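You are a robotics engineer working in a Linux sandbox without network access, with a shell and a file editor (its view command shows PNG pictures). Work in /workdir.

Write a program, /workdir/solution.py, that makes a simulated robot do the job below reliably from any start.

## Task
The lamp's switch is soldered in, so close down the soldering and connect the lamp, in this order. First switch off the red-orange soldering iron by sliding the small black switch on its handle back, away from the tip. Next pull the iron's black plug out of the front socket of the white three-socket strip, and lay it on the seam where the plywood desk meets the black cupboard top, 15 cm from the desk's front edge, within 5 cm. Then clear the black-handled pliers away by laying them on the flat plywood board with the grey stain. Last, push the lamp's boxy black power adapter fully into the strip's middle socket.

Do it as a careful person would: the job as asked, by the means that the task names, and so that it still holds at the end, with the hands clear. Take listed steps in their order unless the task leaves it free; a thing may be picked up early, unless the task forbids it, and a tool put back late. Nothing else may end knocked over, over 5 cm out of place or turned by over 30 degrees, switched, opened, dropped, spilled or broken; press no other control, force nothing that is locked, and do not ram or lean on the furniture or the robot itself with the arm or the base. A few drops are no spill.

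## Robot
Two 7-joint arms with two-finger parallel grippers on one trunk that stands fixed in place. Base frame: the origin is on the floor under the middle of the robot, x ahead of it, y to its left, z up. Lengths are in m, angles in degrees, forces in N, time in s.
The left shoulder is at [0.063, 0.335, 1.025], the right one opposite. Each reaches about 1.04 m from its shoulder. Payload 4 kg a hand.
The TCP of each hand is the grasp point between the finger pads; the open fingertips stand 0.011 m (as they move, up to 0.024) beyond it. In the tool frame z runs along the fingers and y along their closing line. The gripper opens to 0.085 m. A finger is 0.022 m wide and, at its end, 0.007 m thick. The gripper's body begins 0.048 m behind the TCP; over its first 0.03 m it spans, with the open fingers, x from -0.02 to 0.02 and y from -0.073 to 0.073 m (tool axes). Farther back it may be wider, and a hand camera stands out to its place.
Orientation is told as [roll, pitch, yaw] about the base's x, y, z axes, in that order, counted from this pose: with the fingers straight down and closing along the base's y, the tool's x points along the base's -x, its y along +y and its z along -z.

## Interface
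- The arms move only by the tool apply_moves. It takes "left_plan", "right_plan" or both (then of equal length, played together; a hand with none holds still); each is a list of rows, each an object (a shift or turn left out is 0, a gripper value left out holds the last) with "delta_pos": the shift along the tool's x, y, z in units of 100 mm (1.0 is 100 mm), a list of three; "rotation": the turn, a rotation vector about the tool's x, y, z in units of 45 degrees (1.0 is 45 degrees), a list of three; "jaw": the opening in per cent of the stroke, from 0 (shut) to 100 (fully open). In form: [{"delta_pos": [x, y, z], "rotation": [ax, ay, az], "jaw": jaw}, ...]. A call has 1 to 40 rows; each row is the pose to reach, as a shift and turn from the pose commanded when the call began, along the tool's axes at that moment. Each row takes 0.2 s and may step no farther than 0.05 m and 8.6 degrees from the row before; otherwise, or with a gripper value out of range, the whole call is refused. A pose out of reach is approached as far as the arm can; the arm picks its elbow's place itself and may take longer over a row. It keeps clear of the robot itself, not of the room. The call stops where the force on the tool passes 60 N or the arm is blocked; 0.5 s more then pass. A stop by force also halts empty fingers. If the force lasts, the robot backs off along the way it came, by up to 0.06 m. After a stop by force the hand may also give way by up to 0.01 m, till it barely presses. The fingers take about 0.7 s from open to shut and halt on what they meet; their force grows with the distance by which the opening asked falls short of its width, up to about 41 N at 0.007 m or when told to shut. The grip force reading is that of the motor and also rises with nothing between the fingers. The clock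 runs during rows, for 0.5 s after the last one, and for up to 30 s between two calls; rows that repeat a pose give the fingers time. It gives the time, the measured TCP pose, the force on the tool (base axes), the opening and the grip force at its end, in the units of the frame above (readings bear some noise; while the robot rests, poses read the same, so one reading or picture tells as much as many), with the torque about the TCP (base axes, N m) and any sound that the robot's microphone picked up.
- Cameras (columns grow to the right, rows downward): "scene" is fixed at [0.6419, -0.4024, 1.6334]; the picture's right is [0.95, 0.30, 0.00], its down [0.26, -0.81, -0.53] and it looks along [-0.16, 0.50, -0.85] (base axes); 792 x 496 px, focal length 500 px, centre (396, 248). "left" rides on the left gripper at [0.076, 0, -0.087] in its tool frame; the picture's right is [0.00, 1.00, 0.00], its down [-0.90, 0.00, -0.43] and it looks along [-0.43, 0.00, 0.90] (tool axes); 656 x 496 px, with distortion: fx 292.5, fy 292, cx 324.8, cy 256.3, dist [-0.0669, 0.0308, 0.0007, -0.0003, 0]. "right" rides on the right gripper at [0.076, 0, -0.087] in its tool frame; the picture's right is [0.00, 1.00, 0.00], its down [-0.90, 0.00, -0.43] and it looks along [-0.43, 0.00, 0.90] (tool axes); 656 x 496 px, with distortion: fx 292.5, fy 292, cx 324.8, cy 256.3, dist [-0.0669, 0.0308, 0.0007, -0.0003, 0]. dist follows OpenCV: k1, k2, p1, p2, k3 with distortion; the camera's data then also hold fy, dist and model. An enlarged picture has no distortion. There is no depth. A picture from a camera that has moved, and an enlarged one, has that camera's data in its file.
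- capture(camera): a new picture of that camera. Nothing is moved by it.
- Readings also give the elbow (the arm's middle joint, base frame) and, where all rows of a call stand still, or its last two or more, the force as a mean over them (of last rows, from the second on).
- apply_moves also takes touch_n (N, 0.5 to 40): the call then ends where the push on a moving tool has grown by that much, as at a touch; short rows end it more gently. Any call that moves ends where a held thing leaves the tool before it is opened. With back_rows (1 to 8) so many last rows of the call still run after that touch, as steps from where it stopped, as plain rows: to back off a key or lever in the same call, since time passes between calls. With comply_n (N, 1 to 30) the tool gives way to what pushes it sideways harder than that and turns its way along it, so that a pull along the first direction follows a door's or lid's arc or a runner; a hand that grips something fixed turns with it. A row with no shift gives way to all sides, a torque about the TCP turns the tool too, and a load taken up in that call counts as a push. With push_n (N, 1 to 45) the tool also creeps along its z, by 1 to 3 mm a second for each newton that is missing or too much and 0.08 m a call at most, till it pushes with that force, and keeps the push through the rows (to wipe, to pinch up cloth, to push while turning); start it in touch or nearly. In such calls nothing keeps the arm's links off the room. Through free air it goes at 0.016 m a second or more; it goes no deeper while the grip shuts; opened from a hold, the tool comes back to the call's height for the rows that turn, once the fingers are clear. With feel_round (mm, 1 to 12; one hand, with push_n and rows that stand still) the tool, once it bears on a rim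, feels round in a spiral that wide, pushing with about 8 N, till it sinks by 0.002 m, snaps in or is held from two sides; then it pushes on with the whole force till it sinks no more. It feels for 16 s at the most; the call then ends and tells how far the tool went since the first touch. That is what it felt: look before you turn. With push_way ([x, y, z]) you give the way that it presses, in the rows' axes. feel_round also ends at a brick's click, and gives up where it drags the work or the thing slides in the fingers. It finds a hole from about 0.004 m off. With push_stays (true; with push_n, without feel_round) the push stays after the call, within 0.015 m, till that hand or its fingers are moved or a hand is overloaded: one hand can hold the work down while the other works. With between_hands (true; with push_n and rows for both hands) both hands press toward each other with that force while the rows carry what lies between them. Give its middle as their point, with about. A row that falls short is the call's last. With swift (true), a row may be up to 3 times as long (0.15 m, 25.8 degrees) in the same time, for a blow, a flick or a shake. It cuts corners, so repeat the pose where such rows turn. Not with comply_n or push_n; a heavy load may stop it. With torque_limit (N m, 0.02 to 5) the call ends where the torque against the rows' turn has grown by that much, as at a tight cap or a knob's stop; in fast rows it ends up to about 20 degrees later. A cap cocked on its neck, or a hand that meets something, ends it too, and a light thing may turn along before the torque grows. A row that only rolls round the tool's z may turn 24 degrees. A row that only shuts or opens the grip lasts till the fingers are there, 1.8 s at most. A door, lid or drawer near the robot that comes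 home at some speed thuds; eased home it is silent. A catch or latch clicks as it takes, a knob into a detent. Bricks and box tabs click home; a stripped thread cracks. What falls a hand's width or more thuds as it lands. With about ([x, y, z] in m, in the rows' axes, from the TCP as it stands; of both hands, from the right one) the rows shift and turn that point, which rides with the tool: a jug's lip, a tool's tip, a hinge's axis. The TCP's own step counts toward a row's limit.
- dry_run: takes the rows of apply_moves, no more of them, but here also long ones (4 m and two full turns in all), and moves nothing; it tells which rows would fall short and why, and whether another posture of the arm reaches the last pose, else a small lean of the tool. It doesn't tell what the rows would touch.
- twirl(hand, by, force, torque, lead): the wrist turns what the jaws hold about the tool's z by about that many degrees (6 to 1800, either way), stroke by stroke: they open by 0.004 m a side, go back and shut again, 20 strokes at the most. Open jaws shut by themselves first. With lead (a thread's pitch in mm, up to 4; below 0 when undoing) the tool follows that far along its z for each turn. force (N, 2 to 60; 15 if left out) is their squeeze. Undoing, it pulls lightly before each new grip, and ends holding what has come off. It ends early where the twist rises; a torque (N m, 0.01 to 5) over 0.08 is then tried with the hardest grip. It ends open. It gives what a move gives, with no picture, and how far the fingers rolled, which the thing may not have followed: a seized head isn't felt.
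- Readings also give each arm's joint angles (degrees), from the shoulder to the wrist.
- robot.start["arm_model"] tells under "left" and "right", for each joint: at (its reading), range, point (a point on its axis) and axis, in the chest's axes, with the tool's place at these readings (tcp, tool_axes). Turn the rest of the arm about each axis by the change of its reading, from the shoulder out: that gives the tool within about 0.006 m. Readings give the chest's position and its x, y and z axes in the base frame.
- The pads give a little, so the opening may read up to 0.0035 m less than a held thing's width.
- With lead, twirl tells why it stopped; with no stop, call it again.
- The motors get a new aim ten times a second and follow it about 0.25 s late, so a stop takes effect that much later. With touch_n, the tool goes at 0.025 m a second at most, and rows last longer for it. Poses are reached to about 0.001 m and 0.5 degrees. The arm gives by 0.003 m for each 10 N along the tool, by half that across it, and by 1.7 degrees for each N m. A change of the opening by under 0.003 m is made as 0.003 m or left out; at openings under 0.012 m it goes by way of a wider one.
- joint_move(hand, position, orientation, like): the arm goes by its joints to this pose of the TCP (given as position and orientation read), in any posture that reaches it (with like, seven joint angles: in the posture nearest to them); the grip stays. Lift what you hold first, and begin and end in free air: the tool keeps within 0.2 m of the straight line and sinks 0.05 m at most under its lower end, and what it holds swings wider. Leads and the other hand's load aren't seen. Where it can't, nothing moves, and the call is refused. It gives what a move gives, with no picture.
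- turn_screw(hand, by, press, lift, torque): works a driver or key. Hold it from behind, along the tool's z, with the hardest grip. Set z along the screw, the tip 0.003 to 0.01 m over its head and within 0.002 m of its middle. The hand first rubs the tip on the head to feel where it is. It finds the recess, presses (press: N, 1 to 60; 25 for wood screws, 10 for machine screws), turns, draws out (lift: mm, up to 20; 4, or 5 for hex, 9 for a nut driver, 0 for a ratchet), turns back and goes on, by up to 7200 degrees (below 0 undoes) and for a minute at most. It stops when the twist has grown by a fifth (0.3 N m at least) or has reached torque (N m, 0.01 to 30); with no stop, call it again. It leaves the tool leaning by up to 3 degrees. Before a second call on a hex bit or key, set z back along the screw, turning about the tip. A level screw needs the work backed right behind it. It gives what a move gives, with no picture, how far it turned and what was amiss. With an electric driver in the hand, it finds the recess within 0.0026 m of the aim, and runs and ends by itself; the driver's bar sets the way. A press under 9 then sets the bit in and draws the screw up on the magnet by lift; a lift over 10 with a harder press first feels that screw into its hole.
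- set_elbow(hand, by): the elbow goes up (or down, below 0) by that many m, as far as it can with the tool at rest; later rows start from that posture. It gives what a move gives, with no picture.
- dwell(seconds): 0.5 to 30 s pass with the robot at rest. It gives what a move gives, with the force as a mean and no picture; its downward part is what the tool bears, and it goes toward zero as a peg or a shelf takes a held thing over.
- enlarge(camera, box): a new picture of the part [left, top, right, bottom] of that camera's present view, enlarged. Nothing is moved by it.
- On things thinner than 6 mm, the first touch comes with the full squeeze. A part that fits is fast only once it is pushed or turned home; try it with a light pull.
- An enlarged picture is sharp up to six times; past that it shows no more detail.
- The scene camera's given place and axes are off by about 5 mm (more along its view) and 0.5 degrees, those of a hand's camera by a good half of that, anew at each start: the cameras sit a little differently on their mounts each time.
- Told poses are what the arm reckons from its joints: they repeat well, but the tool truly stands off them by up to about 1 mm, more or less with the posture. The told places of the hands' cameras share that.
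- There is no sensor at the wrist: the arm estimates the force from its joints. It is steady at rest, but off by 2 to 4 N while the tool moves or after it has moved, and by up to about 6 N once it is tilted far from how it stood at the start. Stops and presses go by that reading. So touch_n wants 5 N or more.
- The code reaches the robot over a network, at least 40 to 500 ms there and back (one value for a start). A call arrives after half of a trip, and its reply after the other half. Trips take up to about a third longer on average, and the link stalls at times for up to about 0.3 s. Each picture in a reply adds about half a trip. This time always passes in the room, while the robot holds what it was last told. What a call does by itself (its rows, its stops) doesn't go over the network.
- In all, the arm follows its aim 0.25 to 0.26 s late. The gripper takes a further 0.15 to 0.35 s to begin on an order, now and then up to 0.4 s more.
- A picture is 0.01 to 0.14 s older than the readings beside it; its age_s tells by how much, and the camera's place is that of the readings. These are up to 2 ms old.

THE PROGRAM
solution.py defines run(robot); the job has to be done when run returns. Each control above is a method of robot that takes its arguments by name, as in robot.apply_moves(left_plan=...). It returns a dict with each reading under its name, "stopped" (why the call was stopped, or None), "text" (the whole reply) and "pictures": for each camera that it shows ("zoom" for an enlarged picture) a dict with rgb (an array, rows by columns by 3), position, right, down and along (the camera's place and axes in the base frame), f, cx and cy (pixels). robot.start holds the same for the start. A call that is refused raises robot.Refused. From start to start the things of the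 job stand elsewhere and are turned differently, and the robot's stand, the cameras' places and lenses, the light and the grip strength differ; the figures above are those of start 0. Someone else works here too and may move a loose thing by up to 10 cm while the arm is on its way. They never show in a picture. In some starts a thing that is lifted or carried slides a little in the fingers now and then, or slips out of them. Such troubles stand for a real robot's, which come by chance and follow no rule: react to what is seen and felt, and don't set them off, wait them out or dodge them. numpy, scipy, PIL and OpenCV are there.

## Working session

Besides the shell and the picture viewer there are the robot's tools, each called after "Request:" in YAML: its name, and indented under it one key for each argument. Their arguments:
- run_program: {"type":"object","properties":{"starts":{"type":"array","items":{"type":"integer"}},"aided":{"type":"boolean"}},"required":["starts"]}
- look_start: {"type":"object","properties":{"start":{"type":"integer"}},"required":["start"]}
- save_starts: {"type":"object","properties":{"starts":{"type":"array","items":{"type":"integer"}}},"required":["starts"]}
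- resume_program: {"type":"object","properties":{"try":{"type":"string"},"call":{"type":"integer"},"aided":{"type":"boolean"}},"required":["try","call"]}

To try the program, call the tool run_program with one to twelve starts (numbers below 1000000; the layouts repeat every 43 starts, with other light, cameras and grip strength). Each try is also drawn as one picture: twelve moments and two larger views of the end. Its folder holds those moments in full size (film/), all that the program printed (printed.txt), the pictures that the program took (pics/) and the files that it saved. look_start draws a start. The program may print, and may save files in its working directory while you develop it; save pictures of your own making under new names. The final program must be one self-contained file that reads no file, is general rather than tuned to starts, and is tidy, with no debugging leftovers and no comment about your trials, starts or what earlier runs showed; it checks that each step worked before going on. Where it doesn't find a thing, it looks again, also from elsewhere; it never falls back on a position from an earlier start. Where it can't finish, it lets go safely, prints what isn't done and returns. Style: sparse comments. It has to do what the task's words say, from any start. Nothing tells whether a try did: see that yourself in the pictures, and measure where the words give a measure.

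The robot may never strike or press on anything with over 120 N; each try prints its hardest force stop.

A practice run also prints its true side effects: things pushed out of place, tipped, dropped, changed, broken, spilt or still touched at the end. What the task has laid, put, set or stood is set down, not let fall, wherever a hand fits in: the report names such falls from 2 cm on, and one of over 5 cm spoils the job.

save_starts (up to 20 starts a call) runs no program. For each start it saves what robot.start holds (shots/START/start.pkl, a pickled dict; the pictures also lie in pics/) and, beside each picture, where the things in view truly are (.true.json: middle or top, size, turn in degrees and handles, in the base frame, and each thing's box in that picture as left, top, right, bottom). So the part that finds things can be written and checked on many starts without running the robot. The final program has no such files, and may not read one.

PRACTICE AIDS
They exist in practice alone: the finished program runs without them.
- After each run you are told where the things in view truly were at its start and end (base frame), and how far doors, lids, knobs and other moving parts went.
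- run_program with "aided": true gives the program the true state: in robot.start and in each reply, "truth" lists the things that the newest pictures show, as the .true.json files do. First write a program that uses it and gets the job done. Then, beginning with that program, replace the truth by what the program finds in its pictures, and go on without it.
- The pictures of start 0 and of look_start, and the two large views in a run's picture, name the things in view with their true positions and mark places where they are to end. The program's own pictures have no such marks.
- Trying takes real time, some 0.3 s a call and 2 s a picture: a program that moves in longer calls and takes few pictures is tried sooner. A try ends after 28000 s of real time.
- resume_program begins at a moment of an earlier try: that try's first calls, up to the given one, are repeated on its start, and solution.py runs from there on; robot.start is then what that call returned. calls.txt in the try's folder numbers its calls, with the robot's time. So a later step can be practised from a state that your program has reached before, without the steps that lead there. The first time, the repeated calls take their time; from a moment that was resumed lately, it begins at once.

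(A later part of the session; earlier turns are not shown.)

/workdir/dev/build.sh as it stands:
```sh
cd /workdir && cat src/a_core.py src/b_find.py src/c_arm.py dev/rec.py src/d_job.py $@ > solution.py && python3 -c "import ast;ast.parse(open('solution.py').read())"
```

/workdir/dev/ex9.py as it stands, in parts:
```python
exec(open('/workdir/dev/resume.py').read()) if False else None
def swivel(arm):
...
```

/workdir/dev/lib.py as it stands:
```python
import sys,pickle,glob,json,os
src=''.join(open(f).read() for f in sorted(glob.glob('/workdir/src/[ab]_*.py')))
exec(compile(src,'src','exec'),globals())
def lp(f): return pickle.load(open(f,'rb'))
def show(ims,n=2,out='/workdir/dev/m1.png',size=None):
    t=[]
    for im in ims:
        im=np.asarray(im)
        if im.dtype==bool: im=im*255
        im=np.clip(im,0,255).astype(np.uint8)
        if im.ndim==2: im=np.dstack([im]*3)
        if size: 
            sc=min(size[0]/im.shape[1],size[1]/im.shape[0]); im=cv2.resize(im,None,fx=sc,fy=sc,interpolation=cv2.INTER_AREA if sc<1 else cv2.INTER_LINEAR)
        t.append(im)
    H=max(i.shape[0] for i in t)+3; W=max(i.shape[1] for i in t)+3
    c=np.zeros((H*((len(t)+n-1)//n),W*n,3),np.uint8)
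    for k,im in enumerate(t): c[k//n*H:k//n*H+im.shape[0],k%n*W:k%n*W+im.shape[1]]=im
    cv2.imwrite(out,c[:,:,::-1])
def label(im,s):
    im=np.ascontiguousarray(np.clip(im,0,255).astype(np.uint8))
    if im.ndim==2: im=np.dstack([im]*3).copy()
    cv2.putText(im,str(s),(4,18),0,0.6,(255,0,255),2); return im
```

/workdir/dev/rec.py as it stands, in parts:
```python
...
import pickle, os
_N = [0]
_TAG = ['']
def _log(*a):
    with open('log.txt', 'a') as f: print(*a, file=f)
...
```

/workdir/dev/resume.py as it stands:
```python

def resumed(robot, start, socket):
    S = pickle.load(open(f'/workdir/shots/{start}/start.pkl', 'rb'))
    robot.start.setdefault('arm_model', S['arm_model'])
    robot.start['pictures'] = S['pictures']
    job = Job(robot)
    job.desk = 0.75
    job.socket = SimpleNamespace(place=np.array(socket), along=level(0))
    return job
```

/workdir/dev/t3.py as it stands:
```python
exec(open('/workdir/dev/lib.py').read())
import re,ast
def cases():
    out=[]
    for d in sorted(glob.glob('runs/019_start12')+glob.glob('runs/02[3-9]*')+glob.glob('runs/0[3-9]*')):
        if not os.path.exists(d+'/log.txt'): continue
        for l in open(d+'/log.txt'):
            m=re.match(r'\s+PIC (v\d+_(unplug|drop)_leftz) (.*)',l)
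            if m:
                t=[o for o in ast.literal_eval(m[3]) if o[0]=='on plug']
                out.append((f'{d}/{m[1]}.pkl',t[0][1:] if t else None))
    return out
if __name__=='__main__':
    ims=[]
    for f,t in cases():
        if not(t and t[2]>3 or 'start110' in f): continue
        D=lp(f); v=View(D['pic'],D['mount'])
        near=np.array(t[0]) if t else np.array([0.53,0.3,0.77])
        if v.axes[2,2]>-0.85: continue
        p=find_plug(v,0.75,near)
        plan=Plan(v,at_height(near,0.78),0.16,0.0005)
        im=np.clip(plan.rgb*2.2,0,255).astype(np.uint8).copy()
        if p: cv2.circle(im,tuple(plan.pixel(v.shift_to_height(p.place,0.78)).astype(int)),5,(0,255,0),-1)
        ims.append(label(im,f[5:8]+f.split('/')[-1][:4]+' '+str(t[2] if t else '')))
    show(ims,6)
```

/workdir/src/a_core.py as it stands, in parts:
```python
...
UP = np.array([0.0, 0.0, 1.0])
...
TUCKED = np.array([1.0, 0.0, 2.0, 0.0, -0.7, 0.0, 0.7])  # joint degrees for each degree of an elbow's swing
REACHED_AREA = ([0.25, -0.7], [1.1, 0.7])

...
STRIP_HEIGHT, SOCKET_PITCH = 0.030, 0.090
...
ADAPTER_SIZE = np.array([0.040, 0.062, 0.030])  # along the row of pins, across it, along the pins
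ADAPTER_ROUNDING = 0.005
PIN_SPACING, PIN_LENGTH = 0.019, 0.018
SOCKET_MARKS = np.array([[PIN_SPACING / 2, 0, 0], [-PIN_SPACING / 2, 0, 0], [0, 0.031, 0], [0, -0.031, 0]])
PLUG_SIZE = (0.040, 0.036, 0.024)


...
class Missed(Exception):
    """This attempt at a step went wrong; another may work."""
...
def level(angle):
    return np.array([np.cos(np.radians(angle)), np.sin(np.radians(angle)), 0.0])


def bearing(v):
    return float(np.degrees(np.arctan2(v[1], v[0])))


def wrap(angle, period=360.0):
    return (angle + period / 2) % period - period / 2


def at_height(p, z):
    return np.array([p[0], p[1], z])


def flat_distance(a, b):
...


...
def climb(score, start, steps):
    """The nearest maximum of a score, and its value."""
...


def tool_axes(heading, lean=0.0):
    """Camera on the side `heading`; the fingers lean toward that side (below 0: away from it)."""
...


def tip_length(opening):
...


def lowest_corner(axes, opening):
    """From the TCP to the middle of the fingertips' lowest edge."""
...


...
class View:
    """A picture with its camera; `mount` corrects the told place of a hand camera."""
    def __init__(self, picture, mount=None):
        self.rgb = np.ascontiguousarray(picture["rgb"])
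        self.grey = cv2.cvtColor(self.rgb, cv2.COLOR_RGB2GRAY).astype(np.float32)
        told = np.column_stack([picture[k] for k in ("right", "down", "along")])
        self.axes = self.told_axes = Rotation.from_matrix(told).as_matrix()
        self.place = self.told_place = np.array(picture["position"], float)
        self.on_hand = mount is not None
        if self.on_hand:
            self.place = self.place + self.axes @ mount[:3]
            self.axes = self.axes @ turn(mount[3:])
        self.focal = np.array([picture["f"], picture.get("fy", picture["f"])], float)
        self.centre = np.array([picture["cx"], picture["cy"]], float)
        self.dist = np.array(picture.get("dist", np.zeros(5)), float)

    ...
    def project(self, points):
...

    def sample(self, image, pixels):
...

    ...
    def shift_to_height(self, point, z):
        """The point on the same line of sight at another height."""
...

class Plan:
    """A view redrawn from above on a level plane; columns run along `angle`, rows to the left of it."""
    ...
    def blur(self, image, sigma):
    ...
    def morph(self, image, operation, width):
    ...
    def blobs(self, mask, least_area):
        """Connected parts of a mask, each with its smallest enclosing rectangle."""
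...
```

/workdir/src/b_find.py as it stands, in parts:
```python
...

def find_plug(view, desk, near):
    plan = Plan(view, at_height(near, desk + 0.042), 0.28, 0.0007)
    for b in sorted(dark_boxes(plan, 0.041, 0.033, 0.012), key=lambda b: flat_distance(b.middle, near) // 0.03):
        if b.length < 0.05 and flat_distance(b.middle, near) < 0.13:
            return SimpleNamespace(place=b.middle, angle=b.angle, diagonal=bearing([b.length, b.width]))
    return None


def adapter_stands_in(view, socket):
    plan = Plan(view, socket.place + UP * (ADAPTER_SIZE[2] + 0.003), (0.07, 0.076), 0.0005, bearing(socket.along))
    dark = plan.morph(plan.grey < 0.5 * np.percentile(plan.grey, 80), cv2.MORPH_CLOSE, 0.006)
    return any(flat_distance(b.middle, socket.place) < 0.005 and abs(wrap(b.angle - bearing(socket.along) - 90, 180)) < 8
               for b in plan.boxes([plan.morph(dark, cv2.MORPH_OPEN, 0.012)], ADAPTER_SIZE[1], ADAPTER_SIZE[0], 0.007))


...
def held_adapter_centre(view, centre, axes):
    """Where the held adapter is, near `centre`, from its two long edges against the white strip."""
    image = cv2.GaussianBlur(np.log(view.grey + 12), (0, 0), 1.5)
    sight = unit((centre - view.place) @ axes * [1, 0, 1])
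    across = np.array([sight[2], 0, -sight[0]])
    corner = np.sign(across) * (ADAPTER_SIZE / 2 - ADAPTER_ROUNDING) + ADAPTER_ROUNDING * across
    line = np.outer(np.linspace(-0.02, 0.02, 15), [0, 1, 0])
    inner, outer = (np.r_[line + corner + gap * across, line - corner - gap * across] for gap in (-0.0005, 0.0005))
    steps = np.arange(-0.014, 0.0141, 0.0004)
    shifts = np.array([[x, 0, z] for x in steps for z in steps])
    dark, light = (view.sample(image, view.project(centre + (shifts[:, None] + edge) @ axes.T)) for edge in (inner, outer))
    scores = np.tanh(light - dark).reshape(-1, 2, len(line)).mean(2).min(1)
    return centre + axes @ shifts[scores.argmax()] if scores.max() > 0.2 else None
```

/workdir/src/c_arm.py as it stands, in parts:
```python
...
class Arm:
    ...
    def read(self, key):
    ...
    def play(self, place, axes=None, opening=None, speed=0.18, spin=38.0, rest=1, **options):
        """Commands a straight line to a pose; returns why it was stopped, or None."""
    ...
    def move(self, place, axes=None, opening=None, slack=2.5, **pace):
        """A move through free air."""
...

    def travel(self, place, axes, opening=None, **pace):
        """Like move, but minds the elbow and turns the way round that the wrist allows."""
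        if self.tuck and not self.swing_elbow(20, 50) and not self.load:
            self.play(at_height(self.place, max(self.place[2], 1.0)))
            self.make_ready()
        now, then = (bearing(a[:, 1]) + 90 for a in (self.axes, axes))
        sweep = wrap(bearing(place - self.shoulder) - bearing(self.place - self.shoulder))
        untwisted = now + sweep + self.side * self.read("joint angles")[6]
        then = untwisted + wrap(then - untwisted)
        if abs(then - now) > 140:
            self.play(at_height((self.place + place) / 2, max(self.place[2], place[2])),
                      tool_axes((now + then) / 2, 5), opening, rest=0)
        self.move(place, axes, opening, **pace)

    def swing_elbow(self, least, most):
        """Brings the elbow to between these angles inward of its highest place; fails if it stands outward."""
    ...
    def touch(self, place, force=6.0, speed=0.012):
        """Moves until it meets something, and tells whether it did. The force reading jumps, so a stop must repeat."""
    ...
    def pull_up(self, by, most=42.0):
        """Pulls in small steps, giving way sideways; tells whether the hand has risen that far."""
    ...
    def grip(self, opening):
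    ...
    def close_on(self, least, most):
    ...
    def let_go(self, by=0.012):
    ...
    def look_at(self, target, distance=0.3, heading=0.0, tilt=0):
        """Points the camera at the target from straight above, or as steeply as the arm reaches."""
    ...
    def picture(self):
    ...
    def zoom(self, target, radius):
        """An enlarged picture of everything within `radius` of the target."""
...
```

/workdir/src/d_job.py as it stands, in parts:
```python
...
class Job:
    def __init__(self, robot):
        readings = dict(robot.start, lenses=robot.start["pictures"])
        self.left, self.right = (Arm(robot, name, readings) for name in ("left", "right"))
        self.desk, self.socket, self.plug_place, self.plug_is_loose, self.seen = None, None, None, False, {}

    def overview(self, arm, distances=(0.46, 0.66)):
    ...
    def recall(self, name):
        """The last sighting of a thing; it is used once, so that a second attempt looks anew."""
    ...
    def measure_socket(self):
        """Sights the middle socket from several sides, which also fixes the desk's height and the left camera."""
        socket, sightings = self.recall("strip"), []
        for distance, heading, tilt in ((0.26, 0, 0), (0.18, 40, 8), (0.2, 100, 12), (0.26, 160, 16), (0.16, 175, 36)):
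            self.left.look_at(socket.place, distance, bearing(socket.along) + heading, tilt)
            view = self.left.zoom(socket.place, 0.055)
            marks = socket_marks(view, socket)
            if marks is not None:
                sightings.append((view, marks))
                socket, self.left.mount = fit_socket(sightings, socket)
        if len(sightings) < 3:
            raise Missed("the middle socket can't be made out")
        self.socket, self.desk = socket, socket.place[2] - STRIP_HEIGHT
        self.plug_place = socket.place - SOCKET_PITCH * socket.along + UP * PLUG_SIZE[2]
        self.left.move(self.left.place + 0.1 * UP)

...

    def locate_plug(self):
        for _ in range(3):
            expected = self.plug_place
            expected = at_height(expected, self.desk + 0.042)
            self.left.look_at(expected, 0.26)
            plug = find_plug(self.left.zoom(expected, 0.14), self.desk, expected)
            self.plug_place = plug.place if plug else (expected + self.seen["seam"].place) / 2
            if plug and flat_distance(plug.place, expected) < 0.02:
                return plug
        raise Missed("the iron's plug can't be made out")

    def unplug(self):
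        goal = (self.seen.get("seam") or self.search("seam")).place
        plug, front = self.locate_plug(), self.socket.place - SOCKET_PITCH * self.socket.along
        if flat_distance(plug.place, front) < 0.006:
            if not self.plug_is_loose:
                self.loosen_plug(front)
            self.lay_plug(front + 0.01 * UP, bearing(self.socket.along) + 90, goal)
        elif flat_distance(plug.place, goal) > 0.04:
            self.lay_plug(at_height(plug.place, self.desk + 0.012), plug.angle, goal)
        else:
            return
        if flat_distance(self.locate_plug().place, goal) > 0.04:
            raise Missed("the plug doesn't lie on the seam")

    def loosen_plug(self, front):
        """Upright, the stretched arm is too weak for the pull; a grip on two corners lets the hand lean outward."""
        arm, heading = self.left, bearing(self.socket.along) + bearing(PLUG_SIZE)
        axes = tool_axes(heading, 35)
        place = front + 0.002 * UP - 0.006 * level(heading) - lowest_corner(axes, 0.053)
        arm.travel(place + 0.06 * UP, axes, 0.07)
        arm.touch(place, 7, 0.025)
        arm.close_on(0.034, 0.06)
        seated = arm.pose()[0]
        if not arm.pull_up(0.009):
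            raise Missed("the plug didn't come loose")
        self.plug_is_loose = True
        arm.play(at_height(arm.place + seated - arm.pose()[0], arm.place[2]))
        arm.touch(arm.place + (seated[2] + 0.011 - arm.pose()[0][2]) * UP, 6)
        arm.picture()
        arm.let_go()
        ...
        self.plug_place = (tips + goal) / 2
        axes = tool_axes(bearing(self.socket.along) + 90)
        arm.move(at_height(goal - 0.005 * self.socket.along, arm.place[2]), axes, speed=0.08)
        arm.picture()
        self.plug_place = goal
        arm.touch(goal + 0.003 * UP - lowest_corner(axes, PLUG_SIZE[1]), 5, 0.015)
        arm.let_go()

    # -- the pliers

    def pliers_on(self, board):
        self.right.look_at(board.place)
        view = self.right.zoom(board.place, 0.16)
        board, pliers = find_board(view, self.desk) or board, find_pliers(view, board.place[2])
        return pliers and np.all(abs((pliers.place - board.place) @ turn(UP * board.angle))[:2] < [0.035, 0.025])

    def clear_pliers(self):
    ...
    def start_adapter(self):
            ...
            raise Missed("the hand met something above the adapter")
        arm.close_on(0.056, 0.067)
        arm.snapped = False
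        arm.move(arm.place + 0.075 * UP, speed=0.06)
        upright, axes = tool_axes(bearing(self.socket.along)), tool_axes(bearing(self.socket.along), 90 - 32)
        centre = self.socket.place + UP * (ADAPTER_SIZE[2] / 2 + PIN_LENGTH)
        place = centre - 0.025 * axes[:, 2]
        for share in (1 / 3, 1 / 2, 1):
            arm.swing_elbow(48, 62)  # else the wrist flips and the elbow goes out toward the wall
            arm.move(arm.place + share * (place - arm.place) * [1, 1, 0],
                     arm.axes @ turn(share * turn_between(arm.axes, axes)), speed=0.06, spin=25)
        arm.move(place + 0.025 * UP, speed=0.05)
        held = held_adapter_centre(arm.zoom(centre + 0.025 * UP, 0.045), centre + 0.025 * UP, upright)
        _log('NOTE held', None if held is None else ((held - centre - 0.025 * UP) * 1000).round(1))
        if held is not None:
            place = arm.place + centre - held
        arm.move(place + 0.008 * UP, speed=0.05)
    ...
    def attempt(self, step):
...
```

View /workdir/dev/m1.png

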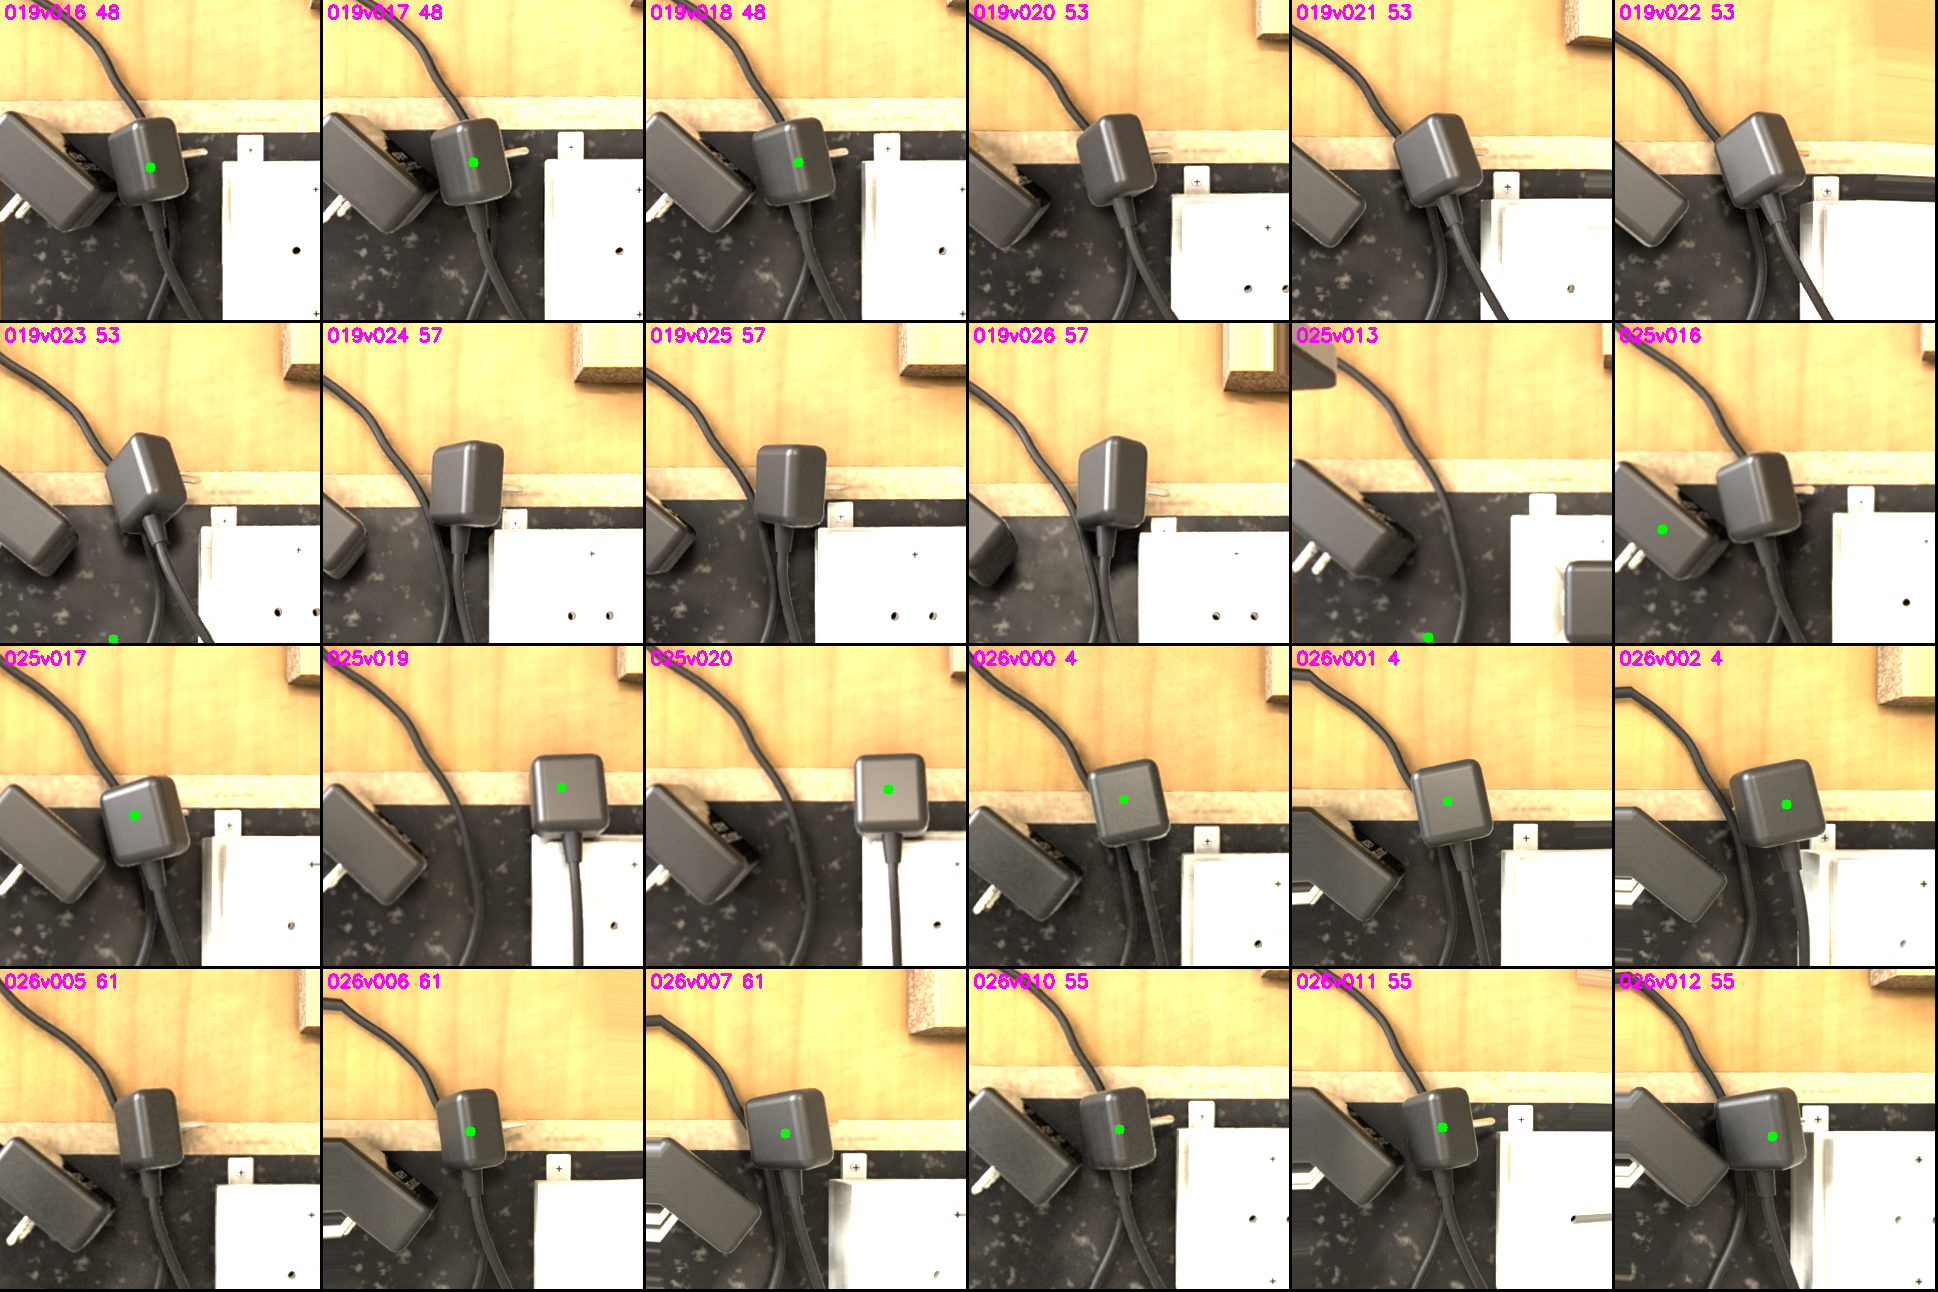

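```bash
cd /workdir && python3 - <<'EOF'
p='src/a_core.py'; s=open(p).read()
s=s.replace("ADAPTER_ROUNDING = 0.005\n","")
s=s.replace("PLUG_SIZE = (0.040, 0.036, 0.024)\n","""PLUG_SIZE = np.array([0.036, 0.040, 0.024])  # along the row of pins, along the cord, along the pins
ROUNDING = 0.005
BOX_CORNERS = np.array([[x, y, z] for x in (-1, 1) for y in (-1, 1) for z in (-1, 1)])
CIRCLE = np.array([[np.cos(a), np.sin(a)] for a in np.radians(range(0, 360, 20))])
""")
s=s.replace("""        told = np.column_stack([picture[k] for k in ("right", "down", "along")])
""","""        self.light = cv2.GaussianBlur(np.log(self.grey + 12), (0, 0), 1.5)
        told = np.column_stack([picture[k] for k in ("right", "down", "along")])
""")
open(p,'w').write(s)
p='src/b_find.py'; s=open(p).read()
s=s.replace("ADAPTER_ROUNDING","ROUNDING")
s=s.replace("    image = cv2.GaussianBlur(np.log(view.grey + 12), (0, 0), 1.5)\n","").replace("view.sample(image, view.project(centre + (shifts","view.sample(view.light, view.project(centre + (shifts")
a=s.index("def find_plug("); b=s.index("def adapter_stands_in")
s=s[:a]+'''def outline_strength(view, centre, axes, size, reach):
    """How clearly a view shows the outline of a rounded box in this pose, from 0 to 1."""
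    scale = view.focal[0] / np.linalg.norm(centre - view.place)
    corners = view.project(centre + (BOX_CORNERS * (size / 2 - ROUNDING)) @ axes.T)
    hull = cv2.convexHull(np.float32(corners[:, None] + ROUNDING * scale * CIRCLE).reshape(-1, 2))[:, 0]
    hull = np.r_[hull, hull[:1]]
    run = np.r_[0, np.cumsum(np.hypot(*np.diff(hull, axis=0).T))]
    rim = np.array([np.interp(np.arange(64) / 64 * run[-1], run, c) for c in hull.T])
    normal = (np.roll(rim, 1, 1) - np.roll(rim, -1, 1))[::-1].T * [1, -1] / (run[-1] / 32)
    samples = view.sample(view.light, rim.T + np.linspace(-reach, reach, 6)[:, None, None] * scale * normal)
    step = abs(ndimage.uniform_filter1d(samples[:3].mean(0) - samples[3:].mean(0), 3, mode="wrap"))
    return float(np.mean(step / (step + 0.25)))


def box_axes(yaw, roll, pitch=0.0):
    return Rotation.from_euler("ZXY", [yaw, pitch, roll], degrees=True).as_matrix()


def fit_box(views, size, pose, free):
    """Improves the `free` entries of a box's pose (place, yaw, roll, pitch) till its outline fits all views."""
    pose, steps = np.array(pose, float), np.array([0.003, 0.003, 0.004, 8, 10, 8])

    def strength(values, reach):
        pose[free] = values
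        return np.mean([outline_strength(view, pose[:3], box_axes(*pose[3:]), size, reach) for view in views])

    for reach in (0.004, 0.0013):
        pose[free], value = climb(lambda values: strength(values, reach), pose[free], steps[free] * reach / 0.004)
    return value, pose


def find_plug(view, desk, near, cord):
    """The plug's rough pose from above; `cord` is about the way its cord leaves it."""
    plan = Plan(view, at_height(near, desk + 0.035), 0.26, 0.001)
    smooth = ndimage.median_filter(plan.grey, 5)
    neutral, places = (plan.blur(plan.warm, 0.002) < 0.2) & plan.seen, []
    for t in np.geomspace(16, 70, 12):
        for b in plan.blobs(plan.morph(neutral & (smooth > t) & (smooth < 2.5 * t), cv2.MORPH_OPEN, 0.018), 0.0005):
            if b.length < 0.06 and all(flat_distance(b.middle, place) > 0.004 for place in places):
                places.append(b.middle)
    return [fit_box([view], PLUG_SIZE, [*place, cord - 90 + yaw, 0, 0], [0, 1, 2, 3]) for place in places for yaw in (-25, 0, 25)]


'''+s[b:]
open(p,'w').write(s)
EOF
cat > dev/t4.py <<'EOF'
exec(open('/workdir/dev/t3.py').read().split("if __name__")[0])
import time
from multiprocessing import Pool
def one(c):
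    f,t=c
    D=lp(f); v=View(D['pic'],D['mount'])
    if v.axes[2,2]>-0.85: return None
    near=v.place+v.axes@[*((np.array(v.grey.shape[::-1])/2-v.centre)/v.focal),1]; near=v.shift_to_height(near,0.785)
    t0=time.time(); r=sorted(find_plug(v,0.75,near,90),key=lambda r:-r[0])
    if not r: return f+' NONE'
    b=r[0]; o=[x for x in r if flat_distance(x[1],b[1])>0.015]
    return f"{f[5:18]} {f.split('/')[-1][:4]} n{len(r)} {b[0]:.2f} {b[1][:3].round(3)} {b[1][3]:.0f} other {o[0][0] if o else 0:.2f} {o[0][1][:2].round(2) if o else ''} t={t} {time.time()-t0:.1f}s"
with Pool(4) as P:
    for l in P.map(one,cases()):
        if l: print(l)
EOF
nproc; python3 dev/t4.py
```

```text
2
019_start12/v v015 n30 0.54 [0.604 0.359 0.795] -1 other 0.41 [0.55 0.33] t=([0.605, 0.36, 0.783], 180.0, 0) 2.8s
019_start12/v v016 n18 0.45 [0.655 0.421 0.784] -0 other 0.41 [0.52 0.32] t=([0.527, 0.314, 0.772], 166.0, 48) 1.3s
019_start12/v v017 n21 0.46 [0.52  0.316 0.769] -11 other 0.33 [0.48 0.32] t=([0.527, 0.314, 0.772], 166.0, 48) 1.5s
019_start12/v v018 n33 0.42 [0.522 0.315 0.782] -12 other 0.38 [0.48 0.32] t=([0.527, 0.314, 0.772], 166.0, 48) 2.6s
019_start12/v v020 n30 0.42 [0.529 0.295 0.773] -18 other 0.37 [0.57 0.37] t=([0.536, 0.295, 0.77], 147.0, 53) 1.2s
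019_start12/v v021 n51 0.43 [0.526 0.295 0.79 ] -20 other 0.30 [0.39 0.23] t=([0.536, 0.295, 0.77], 147.0, 53) 3.7s
019_start12/v v022 n48 0.41 [0.526 0.297 0.789] -23 other 0.31 [0.41 0.29] t=([0.536, 0.295, 0.77], 147.0, 53) 3.9s
019_start12/v v023 n21 0.34 [0.528 0.295 0.783] -18 other 0.30 [0.44 0.39] t=([0.536, 0.295, 0.77], 147.0, 53) 1.6s
019_start12/v v024 n24 0.45 [0.543 0.294 0.778] 3 other 0.35 [0.47 0.36] t=([0.551, 0.293, 0.77], -163.0, 57) 2.1s
019_start12/v v025 n27 0.48 [0.543 0.296 0.782] -1 other 0.32 [0.45 0.31] t=([0.551, 0.293, 0.77], -163.0, 57) 1.6s
019_start12/v v026 n27 0.35 [0.543 0.298 0.787] -1 other 0.33 [0.47 0.36] t=([0.551, 0.293, 0.77], -163.0, 57) 2.0s
023_start12/v v013 n15 0.55 [0.605 0.359 0.795] -1 other 0.24 [0.65 0.46] t=([0.605, 0.36, 0.783], 180.0, 0) 1.8s
023_start12/v v017 n24 0.54 [0.547 0.289 0.785] -3 other 0.34 [0.48 0.31] t=([0.548, 0.29, 0.771], 177.0, 3) 2.0s
023_start13/v v013 n30 0.52 [0.703 0.31  0.793] 0 other 0.42 [0.65 0.29] t=([0.705, 0.31, 0.783], -180.0, 0) 2.1s
023_start13/v v017 n27 0.48 [0.655 0.235 0.784] 1 other 0.33 [0.58 0.27] t=([0.657, 0.234, 0.771], -178.0, 1) 1.7s
023_start3/v0 v013 n24 0.55 [0.706 0.36  0.794] -0 other 0.42 [0.73 0.38] t=([0.705, 0.36, 0.783], 180.0, 0) 0.9s
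023_start3/v0 v017 n33 0.53 [0.657 0.289 0.785] 1 other 0.34 [0.58 0.32] t=([0.655, 0.288, 0.771], -179.0, 1) 2.2s
023_start30/v v013 n24 0.56 [0.654 0.259 0.795] -1 other 0.42 [0.6  0.23] t=([0.655, 0.26, 0.783], -180.0, 0) 1.8s
023_start30/v v017 n30 0.54 [0.601 0.187 0.785] -2 other 0.33 [0.51 0.21] t=([0.601, 0.188, 0.771], 178.0, 2) 2.4s
025_start100/ v013 n36 0.55 [0.655 0.259 0.795] -1 other 0.41 [0.6  0.23] t=None 3.0s
025_start100/ v017 n24 0.53 [0.601 0.189 0.784] -2 other 0.33 [0.52 0.21] t=None 1.8s
025_start101/ v013 n27 0.54 [0.604 0.311 0.794] -1 other 0.41 [0.63 0.33] t=None 2.0s
025_start101/ v017 n24 0.51 [0.548 0.232 0.785] -3 other 0.34 [0.48 0.27] t=None 2.0s
025_start102/ v013 n36 0.54 [0.654 0.36  0.792] -0 other 0.44 [0.63 0.38] t=None 2.6s
025_start102/ v017 n30 0.51 [0.603 0.287 0.784] -0 other 0.32 [0.53 0.31] t=None 2.0s
025_start103/ v013 n27 0.56 [0.655 0.31  0.794] -0 other 0.43 [0.6  0.29] t=None 1.7s
025_start103/ v015 n27 0.65 [0.655 0.313 0.807] -0 other 0.44 [0.63 0.33] t=None 1.3s
025_start103/ v018 n24 0.53 [0.604 0.236 0.785] -1 other 0.34 [0.53 0.26] t=None 1.9s
025_start104/ v013 n33 0.54 [0.605 0.36  0.794] -0 other 0.31 [0.55 0.32] t=None 2.7s
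025_start104/ v015 n18 0.65 [0.607 0.364 0.81 ] 1 other 0.21 [0.65 0.47] t=None 1.2s
025_start104/ v018 n30 0.52 [0.553 0.294 0.786] -0 other 0.33 [0.46 0.31] t=None 2.0s
025_start105/ v013 n27 0.54 [0.705 0.309 0.792] -0 other 0.43 [0.73 0.32] t=None 2.0s
025_start105/ v017 n24 0.51 [0.646 0.235 0.785] -3 other 0.34 [0.58 0.26] t=None 1.7s
025_start106/ v013 n30 0.55 [0.654 0.26  0.796] -0 other 0.41 [0.6  0.23] t=None 2.2s
025_start106/ v017 n24 0.53 [0.598 0.194 0.787] -2 other 0.33 [0.53 0.21] t=None 1.8s
025_start107/ v013 n27 0.54 [0.604 0.309 0.794] -1 other 0.42 [0.55 0.28] t=None 2.2s
025_start107/ v017 n33 0.51 [0.555 0.237 0.787] 0 other 0.32 [0.47 0.26] t=None 2.1s
025_start108/ v013 n27 0.52 [0.655 0.361 0.794] 0 other 0.41 [0.6  0.34] t=None 2.1s
025_start108/ v017 n24 0.48 [0.578 0.289 0.783] -12 other 0.33 [0.53 0.31] t=None 1.8s
025_start108/ v018 n30 0.49 [0.578 0.289 0.786] -12 other 0.34 [0.51 0.32] t=None 2.2s
025_start109/ v013 n24 0.55 [0.655 0.31  0.794] -0 other 0.42 [0.6  0.29] t=None 1.9s
025_start109/ v017 n24 0.53 [0.599 0.235 0.784] -2 other 0.34 [0.52 0.26] t=None 1.7s
025_start110/ v013 n30 0.54 [0.605 0.36  0.791] -1 other 0.41 [0.55 0.34] t=None 2.1s
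025_start110/ v016 n27 0.48 [0.521 0.307 0.774] -15 other 0.41 [0.69 0.42] t=None 1.6s
025_start110/ v017 n63 0.48 [0.523 0.309 0.782] -16 other 0.34 [0.48 0.32] t=None 4.7s
025_start110/ v019 n27 0.44 [0.571 0.295 0.788] -2 other 0.40 [0.54 0.32] t=None 2.5s
025_start110/ v020 n27 0.45 [0.572 0.295 0.787] -4 other 0.37 [0.54 0.32] t=None 1.8s
025_start111/ v013 n33 0.52 [0.705 0.309 0.792] -1 other 0.41 [0.65 0.29] t=None 1.6s
025_start111/ v017 n39 0.51 [0.648 0.233 0.785] -3 other 0.40 [0.67 0.32] t=None 2.8s
026_start102/ v000 n27 0.50 [0.58  0.288 0.78 ] -12 other 0.44 [0.62 0.36] t=([0.58, 0.289, 0.771], 168.0, 4) 1.9s
026_start102/ v001 n12 0.58 [0.58  0.288 0.778] -12 other 0.30 [0.53 0.32] t=([0.58, 0.289, 0.771], 168.0, 4) 0.6s
026_start102/ v002 n18 0.58 [0.582 0.288 0.776] -13 other 0.38 [0.53 0.32] t=([0.58, 0.289, 0.771], 168.0, 4) 0.6s
026_start102/ v005 n30 0.37 [0.571 0.286 0.775] -6 other 0.34 [0.51 0.32] t=([0.579, 0.285, 0.769], 169.0, 61) 2.4s
026_start102/ v006 n9 0.39 [0.573 0.287 0.766] -14 other 0.32 [0.53 0.33] t=([0.579, 0.285, 0.769], 169.0, 61) 0.9s
026_start102/ v007 n18 0.48 [0.571 0.286 0.775] -11 other 0.35 [0.53 0.32] t=([0.579, 0.285, 0.769], 169.0, 61) 1.4s
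026_start102/ v010 n27 0.40 [0.592 0.315 0.784] 13 other 0.37 [0.52 0.32] t=([0.583, 0.313, 0.771], 170.0, 55) 1.1s
026_start102/ v011 n18 0.39 [0.576 0.314 0.775] -7 other 0.32 [0.56 0.3 ] t=([0.583, 0.313, 0.771], 170.0, 55) 1.4s
026_start102/ v012 n21 0.49 [0.578 0.315 0.777] -19 other 0.36 [0.53 0.32] t=([0.583, 0.313, 0.771], 170.0, 55) 1.5s
```

```bash
cd /workdir && python3 - <<'EOF'
p='src/b_find.py'; s=open(p).read()
a=s.index("def find_plug("); b=s.index("def adapter_stands_in")
s=s[:a]+'''def dark_places(view, near, longest):
    """Middles of the matt black patches that a view shows around a place."""
    plan = Plan(view, near, 0.26, 0.001)
    smooth = ndimage.median_filter(plan.grey, 5)
    neutral, places = (plan.blur(plan.warm, 0.002) < 0.2) & plan.seen, []
    for t in np.geomspace(16, 70, 12):
        for b in plan.blobs(plan.morph(neutral & (smooth > t) & (smooth < 2.5 * t), cv2.MORPH_OPEN, 0.018), 0.0005):
            if b.length < longest and all(flat_distance(b.middle, place) > 0.006 for place in places):
                places.append(b.middle)
    return places


def find_plug(views, near, cord):
    """The plug's pose from views on several sides, the first from above; `cord` is about the way its cord leaves."""
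    rough = [fit_box(views[:1], PLUG_SIZE, [*place, cord - 90 + yaw, 0, 0], [0, 1, 3])
             for place in dark_places(views[0], near, 0.06) for yaw in (-18, 18)]
    fits = []
    for _, pose in sorted(rough, key=lambda fit: -fit[0])[:5]:
        for roll in (0, 57, -57):
            line = [views[0].shift_to_height(pose[:3], near[2] + rise) for rise in np.arange(-0.02, 0.04, 0.004)]
            place = max(line, key=lambda p: outline_strength(views, p, box_axes(pose[3], roll), PLUG_SIZE, 0.004))
            fits.append(fit_box(views, PLUG_SIZE, [*place, pose[3], roll, 0], [0, 1, 2, 3, 4, 5]))
    return fits


'''+s[b:]
a=s.index("def outline_strength("); b=s.index("def box_axes")
s=s[:a]+'''def outline_steps(view, centre, axes, size, reach):
    """The step in brightness across each part of the outline that a rounded box in this pose would have."""
    scale = view.focal[0] / np.linalg.norm(centre - view.place)
    corners = view.project(centre + (BOX_CORNERS * (size / 2 - ROUNDING)) @ axes.T)
    hull = cv2.convexHull(np.float32(corners[:, None] + ROUNDING * scale * CIRCLE).reshape(-1, 2))[:, 0]
    hull = np.r_[hull, hull[:1]]
    run = np.r_[0, np.cumsum(np.hypot(*np.diff(hull, axis=0).T))]
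    rim = np.array([np.interp(np.arange(64) / 64 * run[-1], run, c) for c in hull.T])
    normal = (np.roll(rim, 1, 1) - np.roll(rim, -1, 1))[::-1].T * [1, -1] / (run[-1] / 32)
    samples = view.sample(view.light, rim.T + np.linspace(-reach, reach, 6)[:, None, None] * scale * normal)
    return abs(ndimage.uniform_filter1d(samples[:3].mean(0) - samples[3:].mean(0), 5, mode="wrap"))


def outline_strength(views, centre, axes, size, reach):
    steps = np.array([outline_steps(view, centre, axes, size, reach) for view in views])
    return float(np.mean(steps / (steps + SAT)))

SAT = 0.12
'''+s[b:]
s=s.replace("        return np.mean([outline_strength(view, pose[:3], box_axes(*pose[3:]), size, reach) for view in views])\n","        return outline_strength(views, pose[:3], box_axes(*pose[3:]), size, reach)\n")
open(p,'w').write(s)
EOF
cat > dev/t5.py <<'EOF'
exec(open('/workdir/dev/lib.py').read())
import time
def V(f):
    D=lp(glob.glob(f+'*')[0]); return View(D['pic'],D['mount'])
for grp in ([f'runs/026_start102/v{n:03d}' for n in g] for g in ((1,2,3),(6,7,8),(11,12,13))):
    vs=[V(f) for f in grp]; t0=time.time()
    fits=find_plug(vs,np.array([0.59,0.3,0.785]),90)
    print(grp[0],round(time.time()-t0,1))
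    for v,p in sorted(fits,key=lambda f:-f[0])[:9]: print('  %.3f'%v,p[:3].round(4),p[3:].round())
EOF
python3 dev/t5.py
```

```text
runs/026_start102/v001 1.9
  0.665 [0.5804 0.2881 0.7789] [-12.  -7.   3.]
  0.556 [0.579  0.2883 0.7822] [ -9. -56.   5.]
  0.550 [0.582  0.2872 0.7824] [-8. 70. -3.]
  0.474 [0.5799 0.2886 0.78  ] [ 18. -65.  10.]
  0.425 [0.5384 0.3176 0.7853] [  0.  50. -16.]
  0.420 [0.5793 0.2894 0.7793] [14. -8.  2.]
  0.399 [0.5765 0.2898 0.7963] [10. 62.  1.]
  0.392 [0.5331 0.3165 0.7829] [-2. 11. -1.]
  0.389 [0.5314 0.3174 0.7828] [ -5. -58.  -1.]
runs/026_start102/v006 2.3
  0.632 [0.572  0.2856 0.7738] [ -8. -61.  -0.]
  0.534 [0.5775 0.2846 0.7687] [-10.  91.  -1.]
  0.492 [0.5733 0.2863 0.7703] [  3. -58.  14.]
  0.480 [0.5755 0.2848 0.7665] [-3. -6.  6.]
  0.467 [0.5754 0.2849 0.7666] [-5.  1.  9.]
  0.454 [0.5729 0.2848 0.7624] [-7. 53.  7.]
  0.449 [0.5353 0.3155 0.7927] [ 6. 57. -5.]
  0.433 [0.5359 0.3156 0.7933] [ 9. 62. -9.]
  0.410 [0.5345 0.3165 0.784 ] [  9. -64.  -2.]
runs/026_start102/v011 2.0
  0.635 [0.5766 0.3135 0.7756] [ -9. -57.  -1.]
  0.610 [0.5775 0.3133 0.7744] [-11. -65.  -1.]
  0.553 [0.5742 0.3141 0.7831] [-12.  23.  -3.]
  0.552 [0.574  0.3141 0.7832] [-12.  22.  -2.]
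  0.527 [0.5612 0.3178 0.804 ] [-12. -74.  -1.]
  0.496 [0.5607 0.3184 0.8054] [-14.  -9.  -4.]
  0.488 [0.5645 0.3173 0.8082] [-18.  68.  -5.]
  0.487 [0.5757 0.3156 0.7939] [-16.  56.  -5.]
  0.486 [0.5756 0.3155 0.7938] [-16.  55.  -5.]
```

```bash
cd /workdir && python3 - <<'EOF'
p='src/b_find.py'; s=open(p).read()
s=s.replace("(steps + SAT)))\n\nSAT = 0.12\n","(steps + 0.12)))\n\n\n")
s=s.replace("for yaw in (-18, 18)]","for yaw in (-28, 0, 28)]").replace("key=lambda fit: -fit[0])[:5]","key=lambda fit: -fit[0])[:6]")
s=s.replace("""    return fits

""","""    value, pose = max(fits, key=lambda fit: fit[0], default=(0, None))
    _log('NOTE plug', round(value, 3), None if pose is None else (pose[:3].round(4).tolist(), pose[3:].round().tolist()))
    if value < 0.5:
        return None
    return SimpleNamespace(place=pose[:3], yaw=pose[3], roll=wrap(pose[4], 180), tilt=np.hypot(*wrap(pose[4:], 180)))

""")
open(p,'w').write(s)
p='src/d_job.py'; s=open(p).read()
a=s.index("    def locate_plug(self):"); b=s.index("    # -- the pliers")
s=s[:a]+'''    def locate_plug(self):
        for expected in (self.plug_place, self.seam.place, self.front):
            expected, views = at_height(expected, self.desk + 0.035), []
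            for shift in (0, -0.09, 0.09):
                self.left.look_at(expected + shift * self.socket.along, 0.24, bearing(self.seam.across))
                views.append(self.left.zoom(expected, 0.09))
            plug = find_plug(views, expected, bearing(self.seam.across))
            if plug:
                self.plug_place = plug.place
                return plug
        raise Missed("the iron's plug can't be made out")

    def unplug(self, tolerances=(0.02, 0.02, 0.02, 0.03, 0.045)):
        self.seam = self.seam or self.recall("seam")
        for tolerance in tolerances:
            plug = self.locate_plug()
            if flat_distance(plug.place, self.seam.place) < tolerance and plug.tilt < 20:
                return
            if np.linalg.norm(plug.place - self.front - UP * PLUG_SIZE[2] / 2) < 0.006:
                self.loosen_plug()
            else:
                self.lay_plug(plug)
        raise Missed("the plug doesn't lie on the seam")

    def loosen_plug(self):
        """Upright, the stretched arm is too weak for the pull; a grip on two corners lets the hand lean outward."""
        arm, heading = self.left, bearing(self.socket.along) + bearing(PLUG_SIZE[1::-1])
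        axes = tool_axes(heading, 35)
        place = self.front + 0.002 * UP - 0.006 * level(heading) - lowest_corner(axes, 0.053)
        arm.travel(place + 0.06 * UP, axes, 0.07)
        arm.touch(place, 7, 0.025)
        arm.close_on(0.034, 0.06)
        seated = arm.pose()[0]
        if not arm.pull_up(0.009):
            raise Missed("the plug didn't come loose")
        arm.play(at_height(arm.place + seated - arm.pose()[0], arm.place[2]))
        arm.touch(arm.place + (seated[2] + 0.011 - arm.pose()[0][2]) * UP, 6)
        arm.let_go()

    def lay_plug(self, plug):
        """Takes the plug by its sides, or by its ends if it has rolled over, and stands it on the seam."""
        arm, along = self.left, self.socket.along
        if abs(plug.roll) < 20:
            attitude, axes, depth = box_axes(plug.yaw, 0), tool_axes(plug.yaw + 90), 0.007
        else:
            lean = np.clip(np.sign(plug.roll) * 21 - plug.roll, -45, 45)
            attitude, axes, depth = box_axes(plug.yaw, plug.roll), tool_axes(plug.yaw, lean), -0.007
        place = plug.place + (depth - tip_length(0.04)) * axes[:, 2]
        arm.travel(place - 0.05 * axes[:, 2], axes, 0.058, elbow=(20, 50) if depth > 0 else WIDE_ELBOW)
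        arm.touch(place, 7, 0.02)
        arm.close_on(0.032, 0.044)
        swing = box_axes(bearing(along), 0) @ attitude.T
        held = swing @ (arm.pose()[0] - plug.place)
        if not arm.pull_up(0.009):
            raise Missed("the plug didn't come out")
        self.plug_place = (plug.place + self.seam.place) / 2
        standing = self.seam.place - 0.005 * along + UP * (PIN_LENGTH + PLUG_SIZE[2] / 2)
        route = [at_height(plug.place, standing[2] + 0.016), standing + 0.013 * UP]
        if plug.place[2] > standing[2] + 0.012:
            off_strip = at_height(self.front - (SOCKET_PITCH / 2 + 0.024) * along, standing[2] + STRIP_HEIGHT + 0.008)
            route[:1] = at_height(plug.place, off_strip[2]), off_strip, at_height(off_strip, route[0][2])
        for point in route:
            arm.move(point + held, swing @ axes, speed=0.08, spin=25)
            if DROP and np.array_equal(point, route[DROP[0][0]]):
                arm.move(arm.place + DROP[0][1] * (route[DROP[0][0] + 1] - point)); DROP.pop(0)
                arm.grip(0.05); arm.move(arm.place + 0.05 * UP); raise Missed('test drop')
        arm.touch(standing + held - 0.008 * UP, 5)
        self.plug_place = standing
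        arm.let_go()

'''+s[b:]
s=s.replace("""        self.desk, self.socket, self.plug_place, self.plug_is_loose, self.seen = None, None, None, False, {}
""","""        self.desk = self.socket = self.front = self.seam = self.plug_place = None
        self.seen = {}
""")
s=s.replace("        self.plug_place = socket.place - SOCKET_PITCH * socket.along + UP * PLUG_SIZE[2]\n","        self.plug_place = self.front = socket.place - SOCKET_PITCH * socket.along\n")
s=s.replace("arm.swing_elbow(48, 62)  # else the wrist flips and the elbow goes out toward the wall","arm.swing_elbow(*WIDE_ELBOW)")
open(p,'w').write(s)
p='src/a_core.py'; s=open(p).read()
s=s.replace("REACHED_AREA =","WIDE_ELBOW = (48, 62)  # keeps a hand that leans far from flipping its wrist, which would swing the elbow to the wall\nREACHED_AREA =")
open(p,'w').write(s)
p='src/c_arm.py'; s=open(p).read()
s=s.replace("def travel(self, place, axes, opening=None, **pace):","def travel(self, place, axes, opening=None, elbow=(20, 50), **pace):").replace("self.swing_elbow(20, 50)","self.swing_elbow(*elbow)")
open(p,'w').write(s)
p='dev/rec.py'; s=open(p).read()
s=s.replace("_N = [0]\n","_N = [0]\nDROP = []\n")
open(p,'w').write(s)
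p='dev/lib.py'; s=open(p).read()
s=s.replace("def lp(f)","def _log(*a): pass\ndef lp(f)")
open(p,'w').write(s)
p='dev/resume.py'; s=open(p).read()
s=s.replace("    return job","    job.plug_place = job.front = job.socket.place - [0.09, 0, 0]\n    job.seam = SimpleNamespace(place=job.socket.place + [-0.146, -0.072, -0.03], across=level(90))\n    return job")
open(p,'w').write(s)
EOF
cat > dev/ex11.py <<'EOF'
def run(robot):
    job = resumed(robot, 0, SOCKET); _TAG[0] = 'unplug'
    for k, drop in enumerate(DROPS):
        DROP[:] = [drop] if drop else []
        if k:   # put it back on the front socket's face
            plug = job.locate_plug(); arm = job.left
            axes = tool_axes(plug.yaw + 90); place = plug.place + (0.007 - tip_length(0.04)) * axes[:, 2]
            arm.travel(place + 0.05 * UP, axes, 0.058); arm.touch(place, 7, 0.02); arm.close_on(0.032, 0.044)
            arm.move(place + 0.045 * UP); to = at_height(job.front + [0, 0.005, 0], place[2] + 0.036)
            arm.move(to, tool_axes(90)); arm.touch(to - 0.012 * UP, 5); arm.let_go(); job.plug_place = job.front
        _log('== drop', drop)
        job.attempt(job.unplug)
EOF
(echo "SOCKET=[0.745,0.36,0.78]; DROPS=[(0,0.7),(0,1.0),(1,0.5),(2,0.5),None]"; cat dev/ex11.py) > /tmp/e.py; sh dev/build.sh dev/resume.py /tmp/e.py; grep -v "^MISSED\|^gap\|^touch\|^feel\|^NOTE" runs/025_start102/log.txt | awk '/^==/{print n, $0; next}{n++}'
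```

```text
 == survey
14 == measure_socket
27 == switch_off
58 == unplug
92 == clear_pliers
115 == plug_in
```

Request:
resume_program:
  try: "025_start102"
  call: 58
  aided: true

```text
start 102: the program ran to its end; ended at 738 s after 410 calls; force stops 0; side effects: none; picture: runs/027_start102/film.png
truly, at the start (base frame, m): soldering iron switch middle [0.468, 0.046, 0.784], slid to 0.007 (shut 0.0, open 0.007); soldering iron plug middle [0.655, 0.36, 0.783], turned 180.0 degrees; flat-nose pliers middle [0.573, -0.199, 0.756], turned -90.0 degrees; plywood offcut middle [0.73, 0.12, 0.759], turned -90.0 degrees; lamp power adapter middle [0.516, 0.325, 0.77], turned -58.0 degrees; socket middle [0.745, 0.36, 0.776], turned 180.0 degrees; wired switch rocker middle [0.442, -0.129, 0.765], turned to -8.0 degrees (shut -8.0, open 8.0); wired rocker switch middle [0.448, -0.122, 0.759], turned -36.0 degrees; soldering iron middle [0.47, 0.061, 0.766], turned -96.0 degrees; soldering iron cord middle [0.576, 0.486, 0.757]; lamp return wire middle [0.483, -0.089, 0.754]; switch wire middle [0.485, -0.094, 0.755]; threaded heat-shrink sleeve middle [0.509, -0.09, 0.757], turned -147.0 degrees; supply return wire middle [0.431, -0.107, 0.737]; threaded heat-shrink sleeve middle [0.505, -0.086, 0.753], turned -164.0 degrees; lamp lead fork middle [0.527, -0.071, 0.756], turned -131.0 degrees
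truly, at the end (base frame, m): soldering iron switch middle [0.469, 0.053, 0.784], slid to 0.0 (shut 0.0, open 0.007); soldering iron plug middle [0.594, 0.283, 0.771], turned 178.0 degrees; flat-nose pliers middle [0.573, -0.199, 0.756], turned -90.0 degrees; plywood offcut middle [0.73, 0.12, 0.759], turned -90.0 degrees; lamp power adapter middle [0.511, 0.339, 0.77], turned 15.0 degrees; socket middle [0.745, 0.36, 0.776], turned 180.0 degrees; heat gun switch middle [0.85, 0.135, 0.797], slid to 0.0 (shut 0.0, open 0.009); heat gun middle [0.85, 0.132, 0.772], turned -90.0 degrees; heat gun plug middle [0.835, 0.36, 0.783], turned 180.0 degrees; solder wire middle [0.56, 0.066, 0.751]; solder spool middle [0.574, 0.007, 0.763], turned -20.0 degrees; soldering iron middle [0.47, 0.061, 0.766], turned -96.0 degrees; soldering iron cord middle [0.558, 0.454, 0.756]; loose heat-shrink sleeve middle [0.613, -0.056, 0.752], turned -18.0 degrees; pliers handle middle [0.568, -0.26, 0.755], turned to 41.0 degrees (shut 0.0, open 44.0); lamp lead middle [0.735, -0.081, 0.752]
truly, parts that move: soldering iron switch slides from 0 (shut) to 7 (open) mm: 7 at the start, -0 to 7 on the way, 0 at the end; wired switch rocker turns from -8 (shut) to 8 (open) degrees: -8 at the start, -8 to -8 on the way, -8 at the end; pliers handle turns from 0 (shut) to 44 (open) degrees: 41 at the start, 41 to 41 on the way, 41 at the end; spare switch rocker turns from -8 (shut) to 8 (open) degrees: -8 at the start, -8 to -8 on the way, -8 at the end; heat gun switch slides from 0 (shut) to 9 (open) mm: 0 at the start, 0 to 0 on the way, 0 at the end; pine drawer slides from 0 (shut) to 360 (open) mm: 0 at the start, 0 to 0 on the way, 0 at the end
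```

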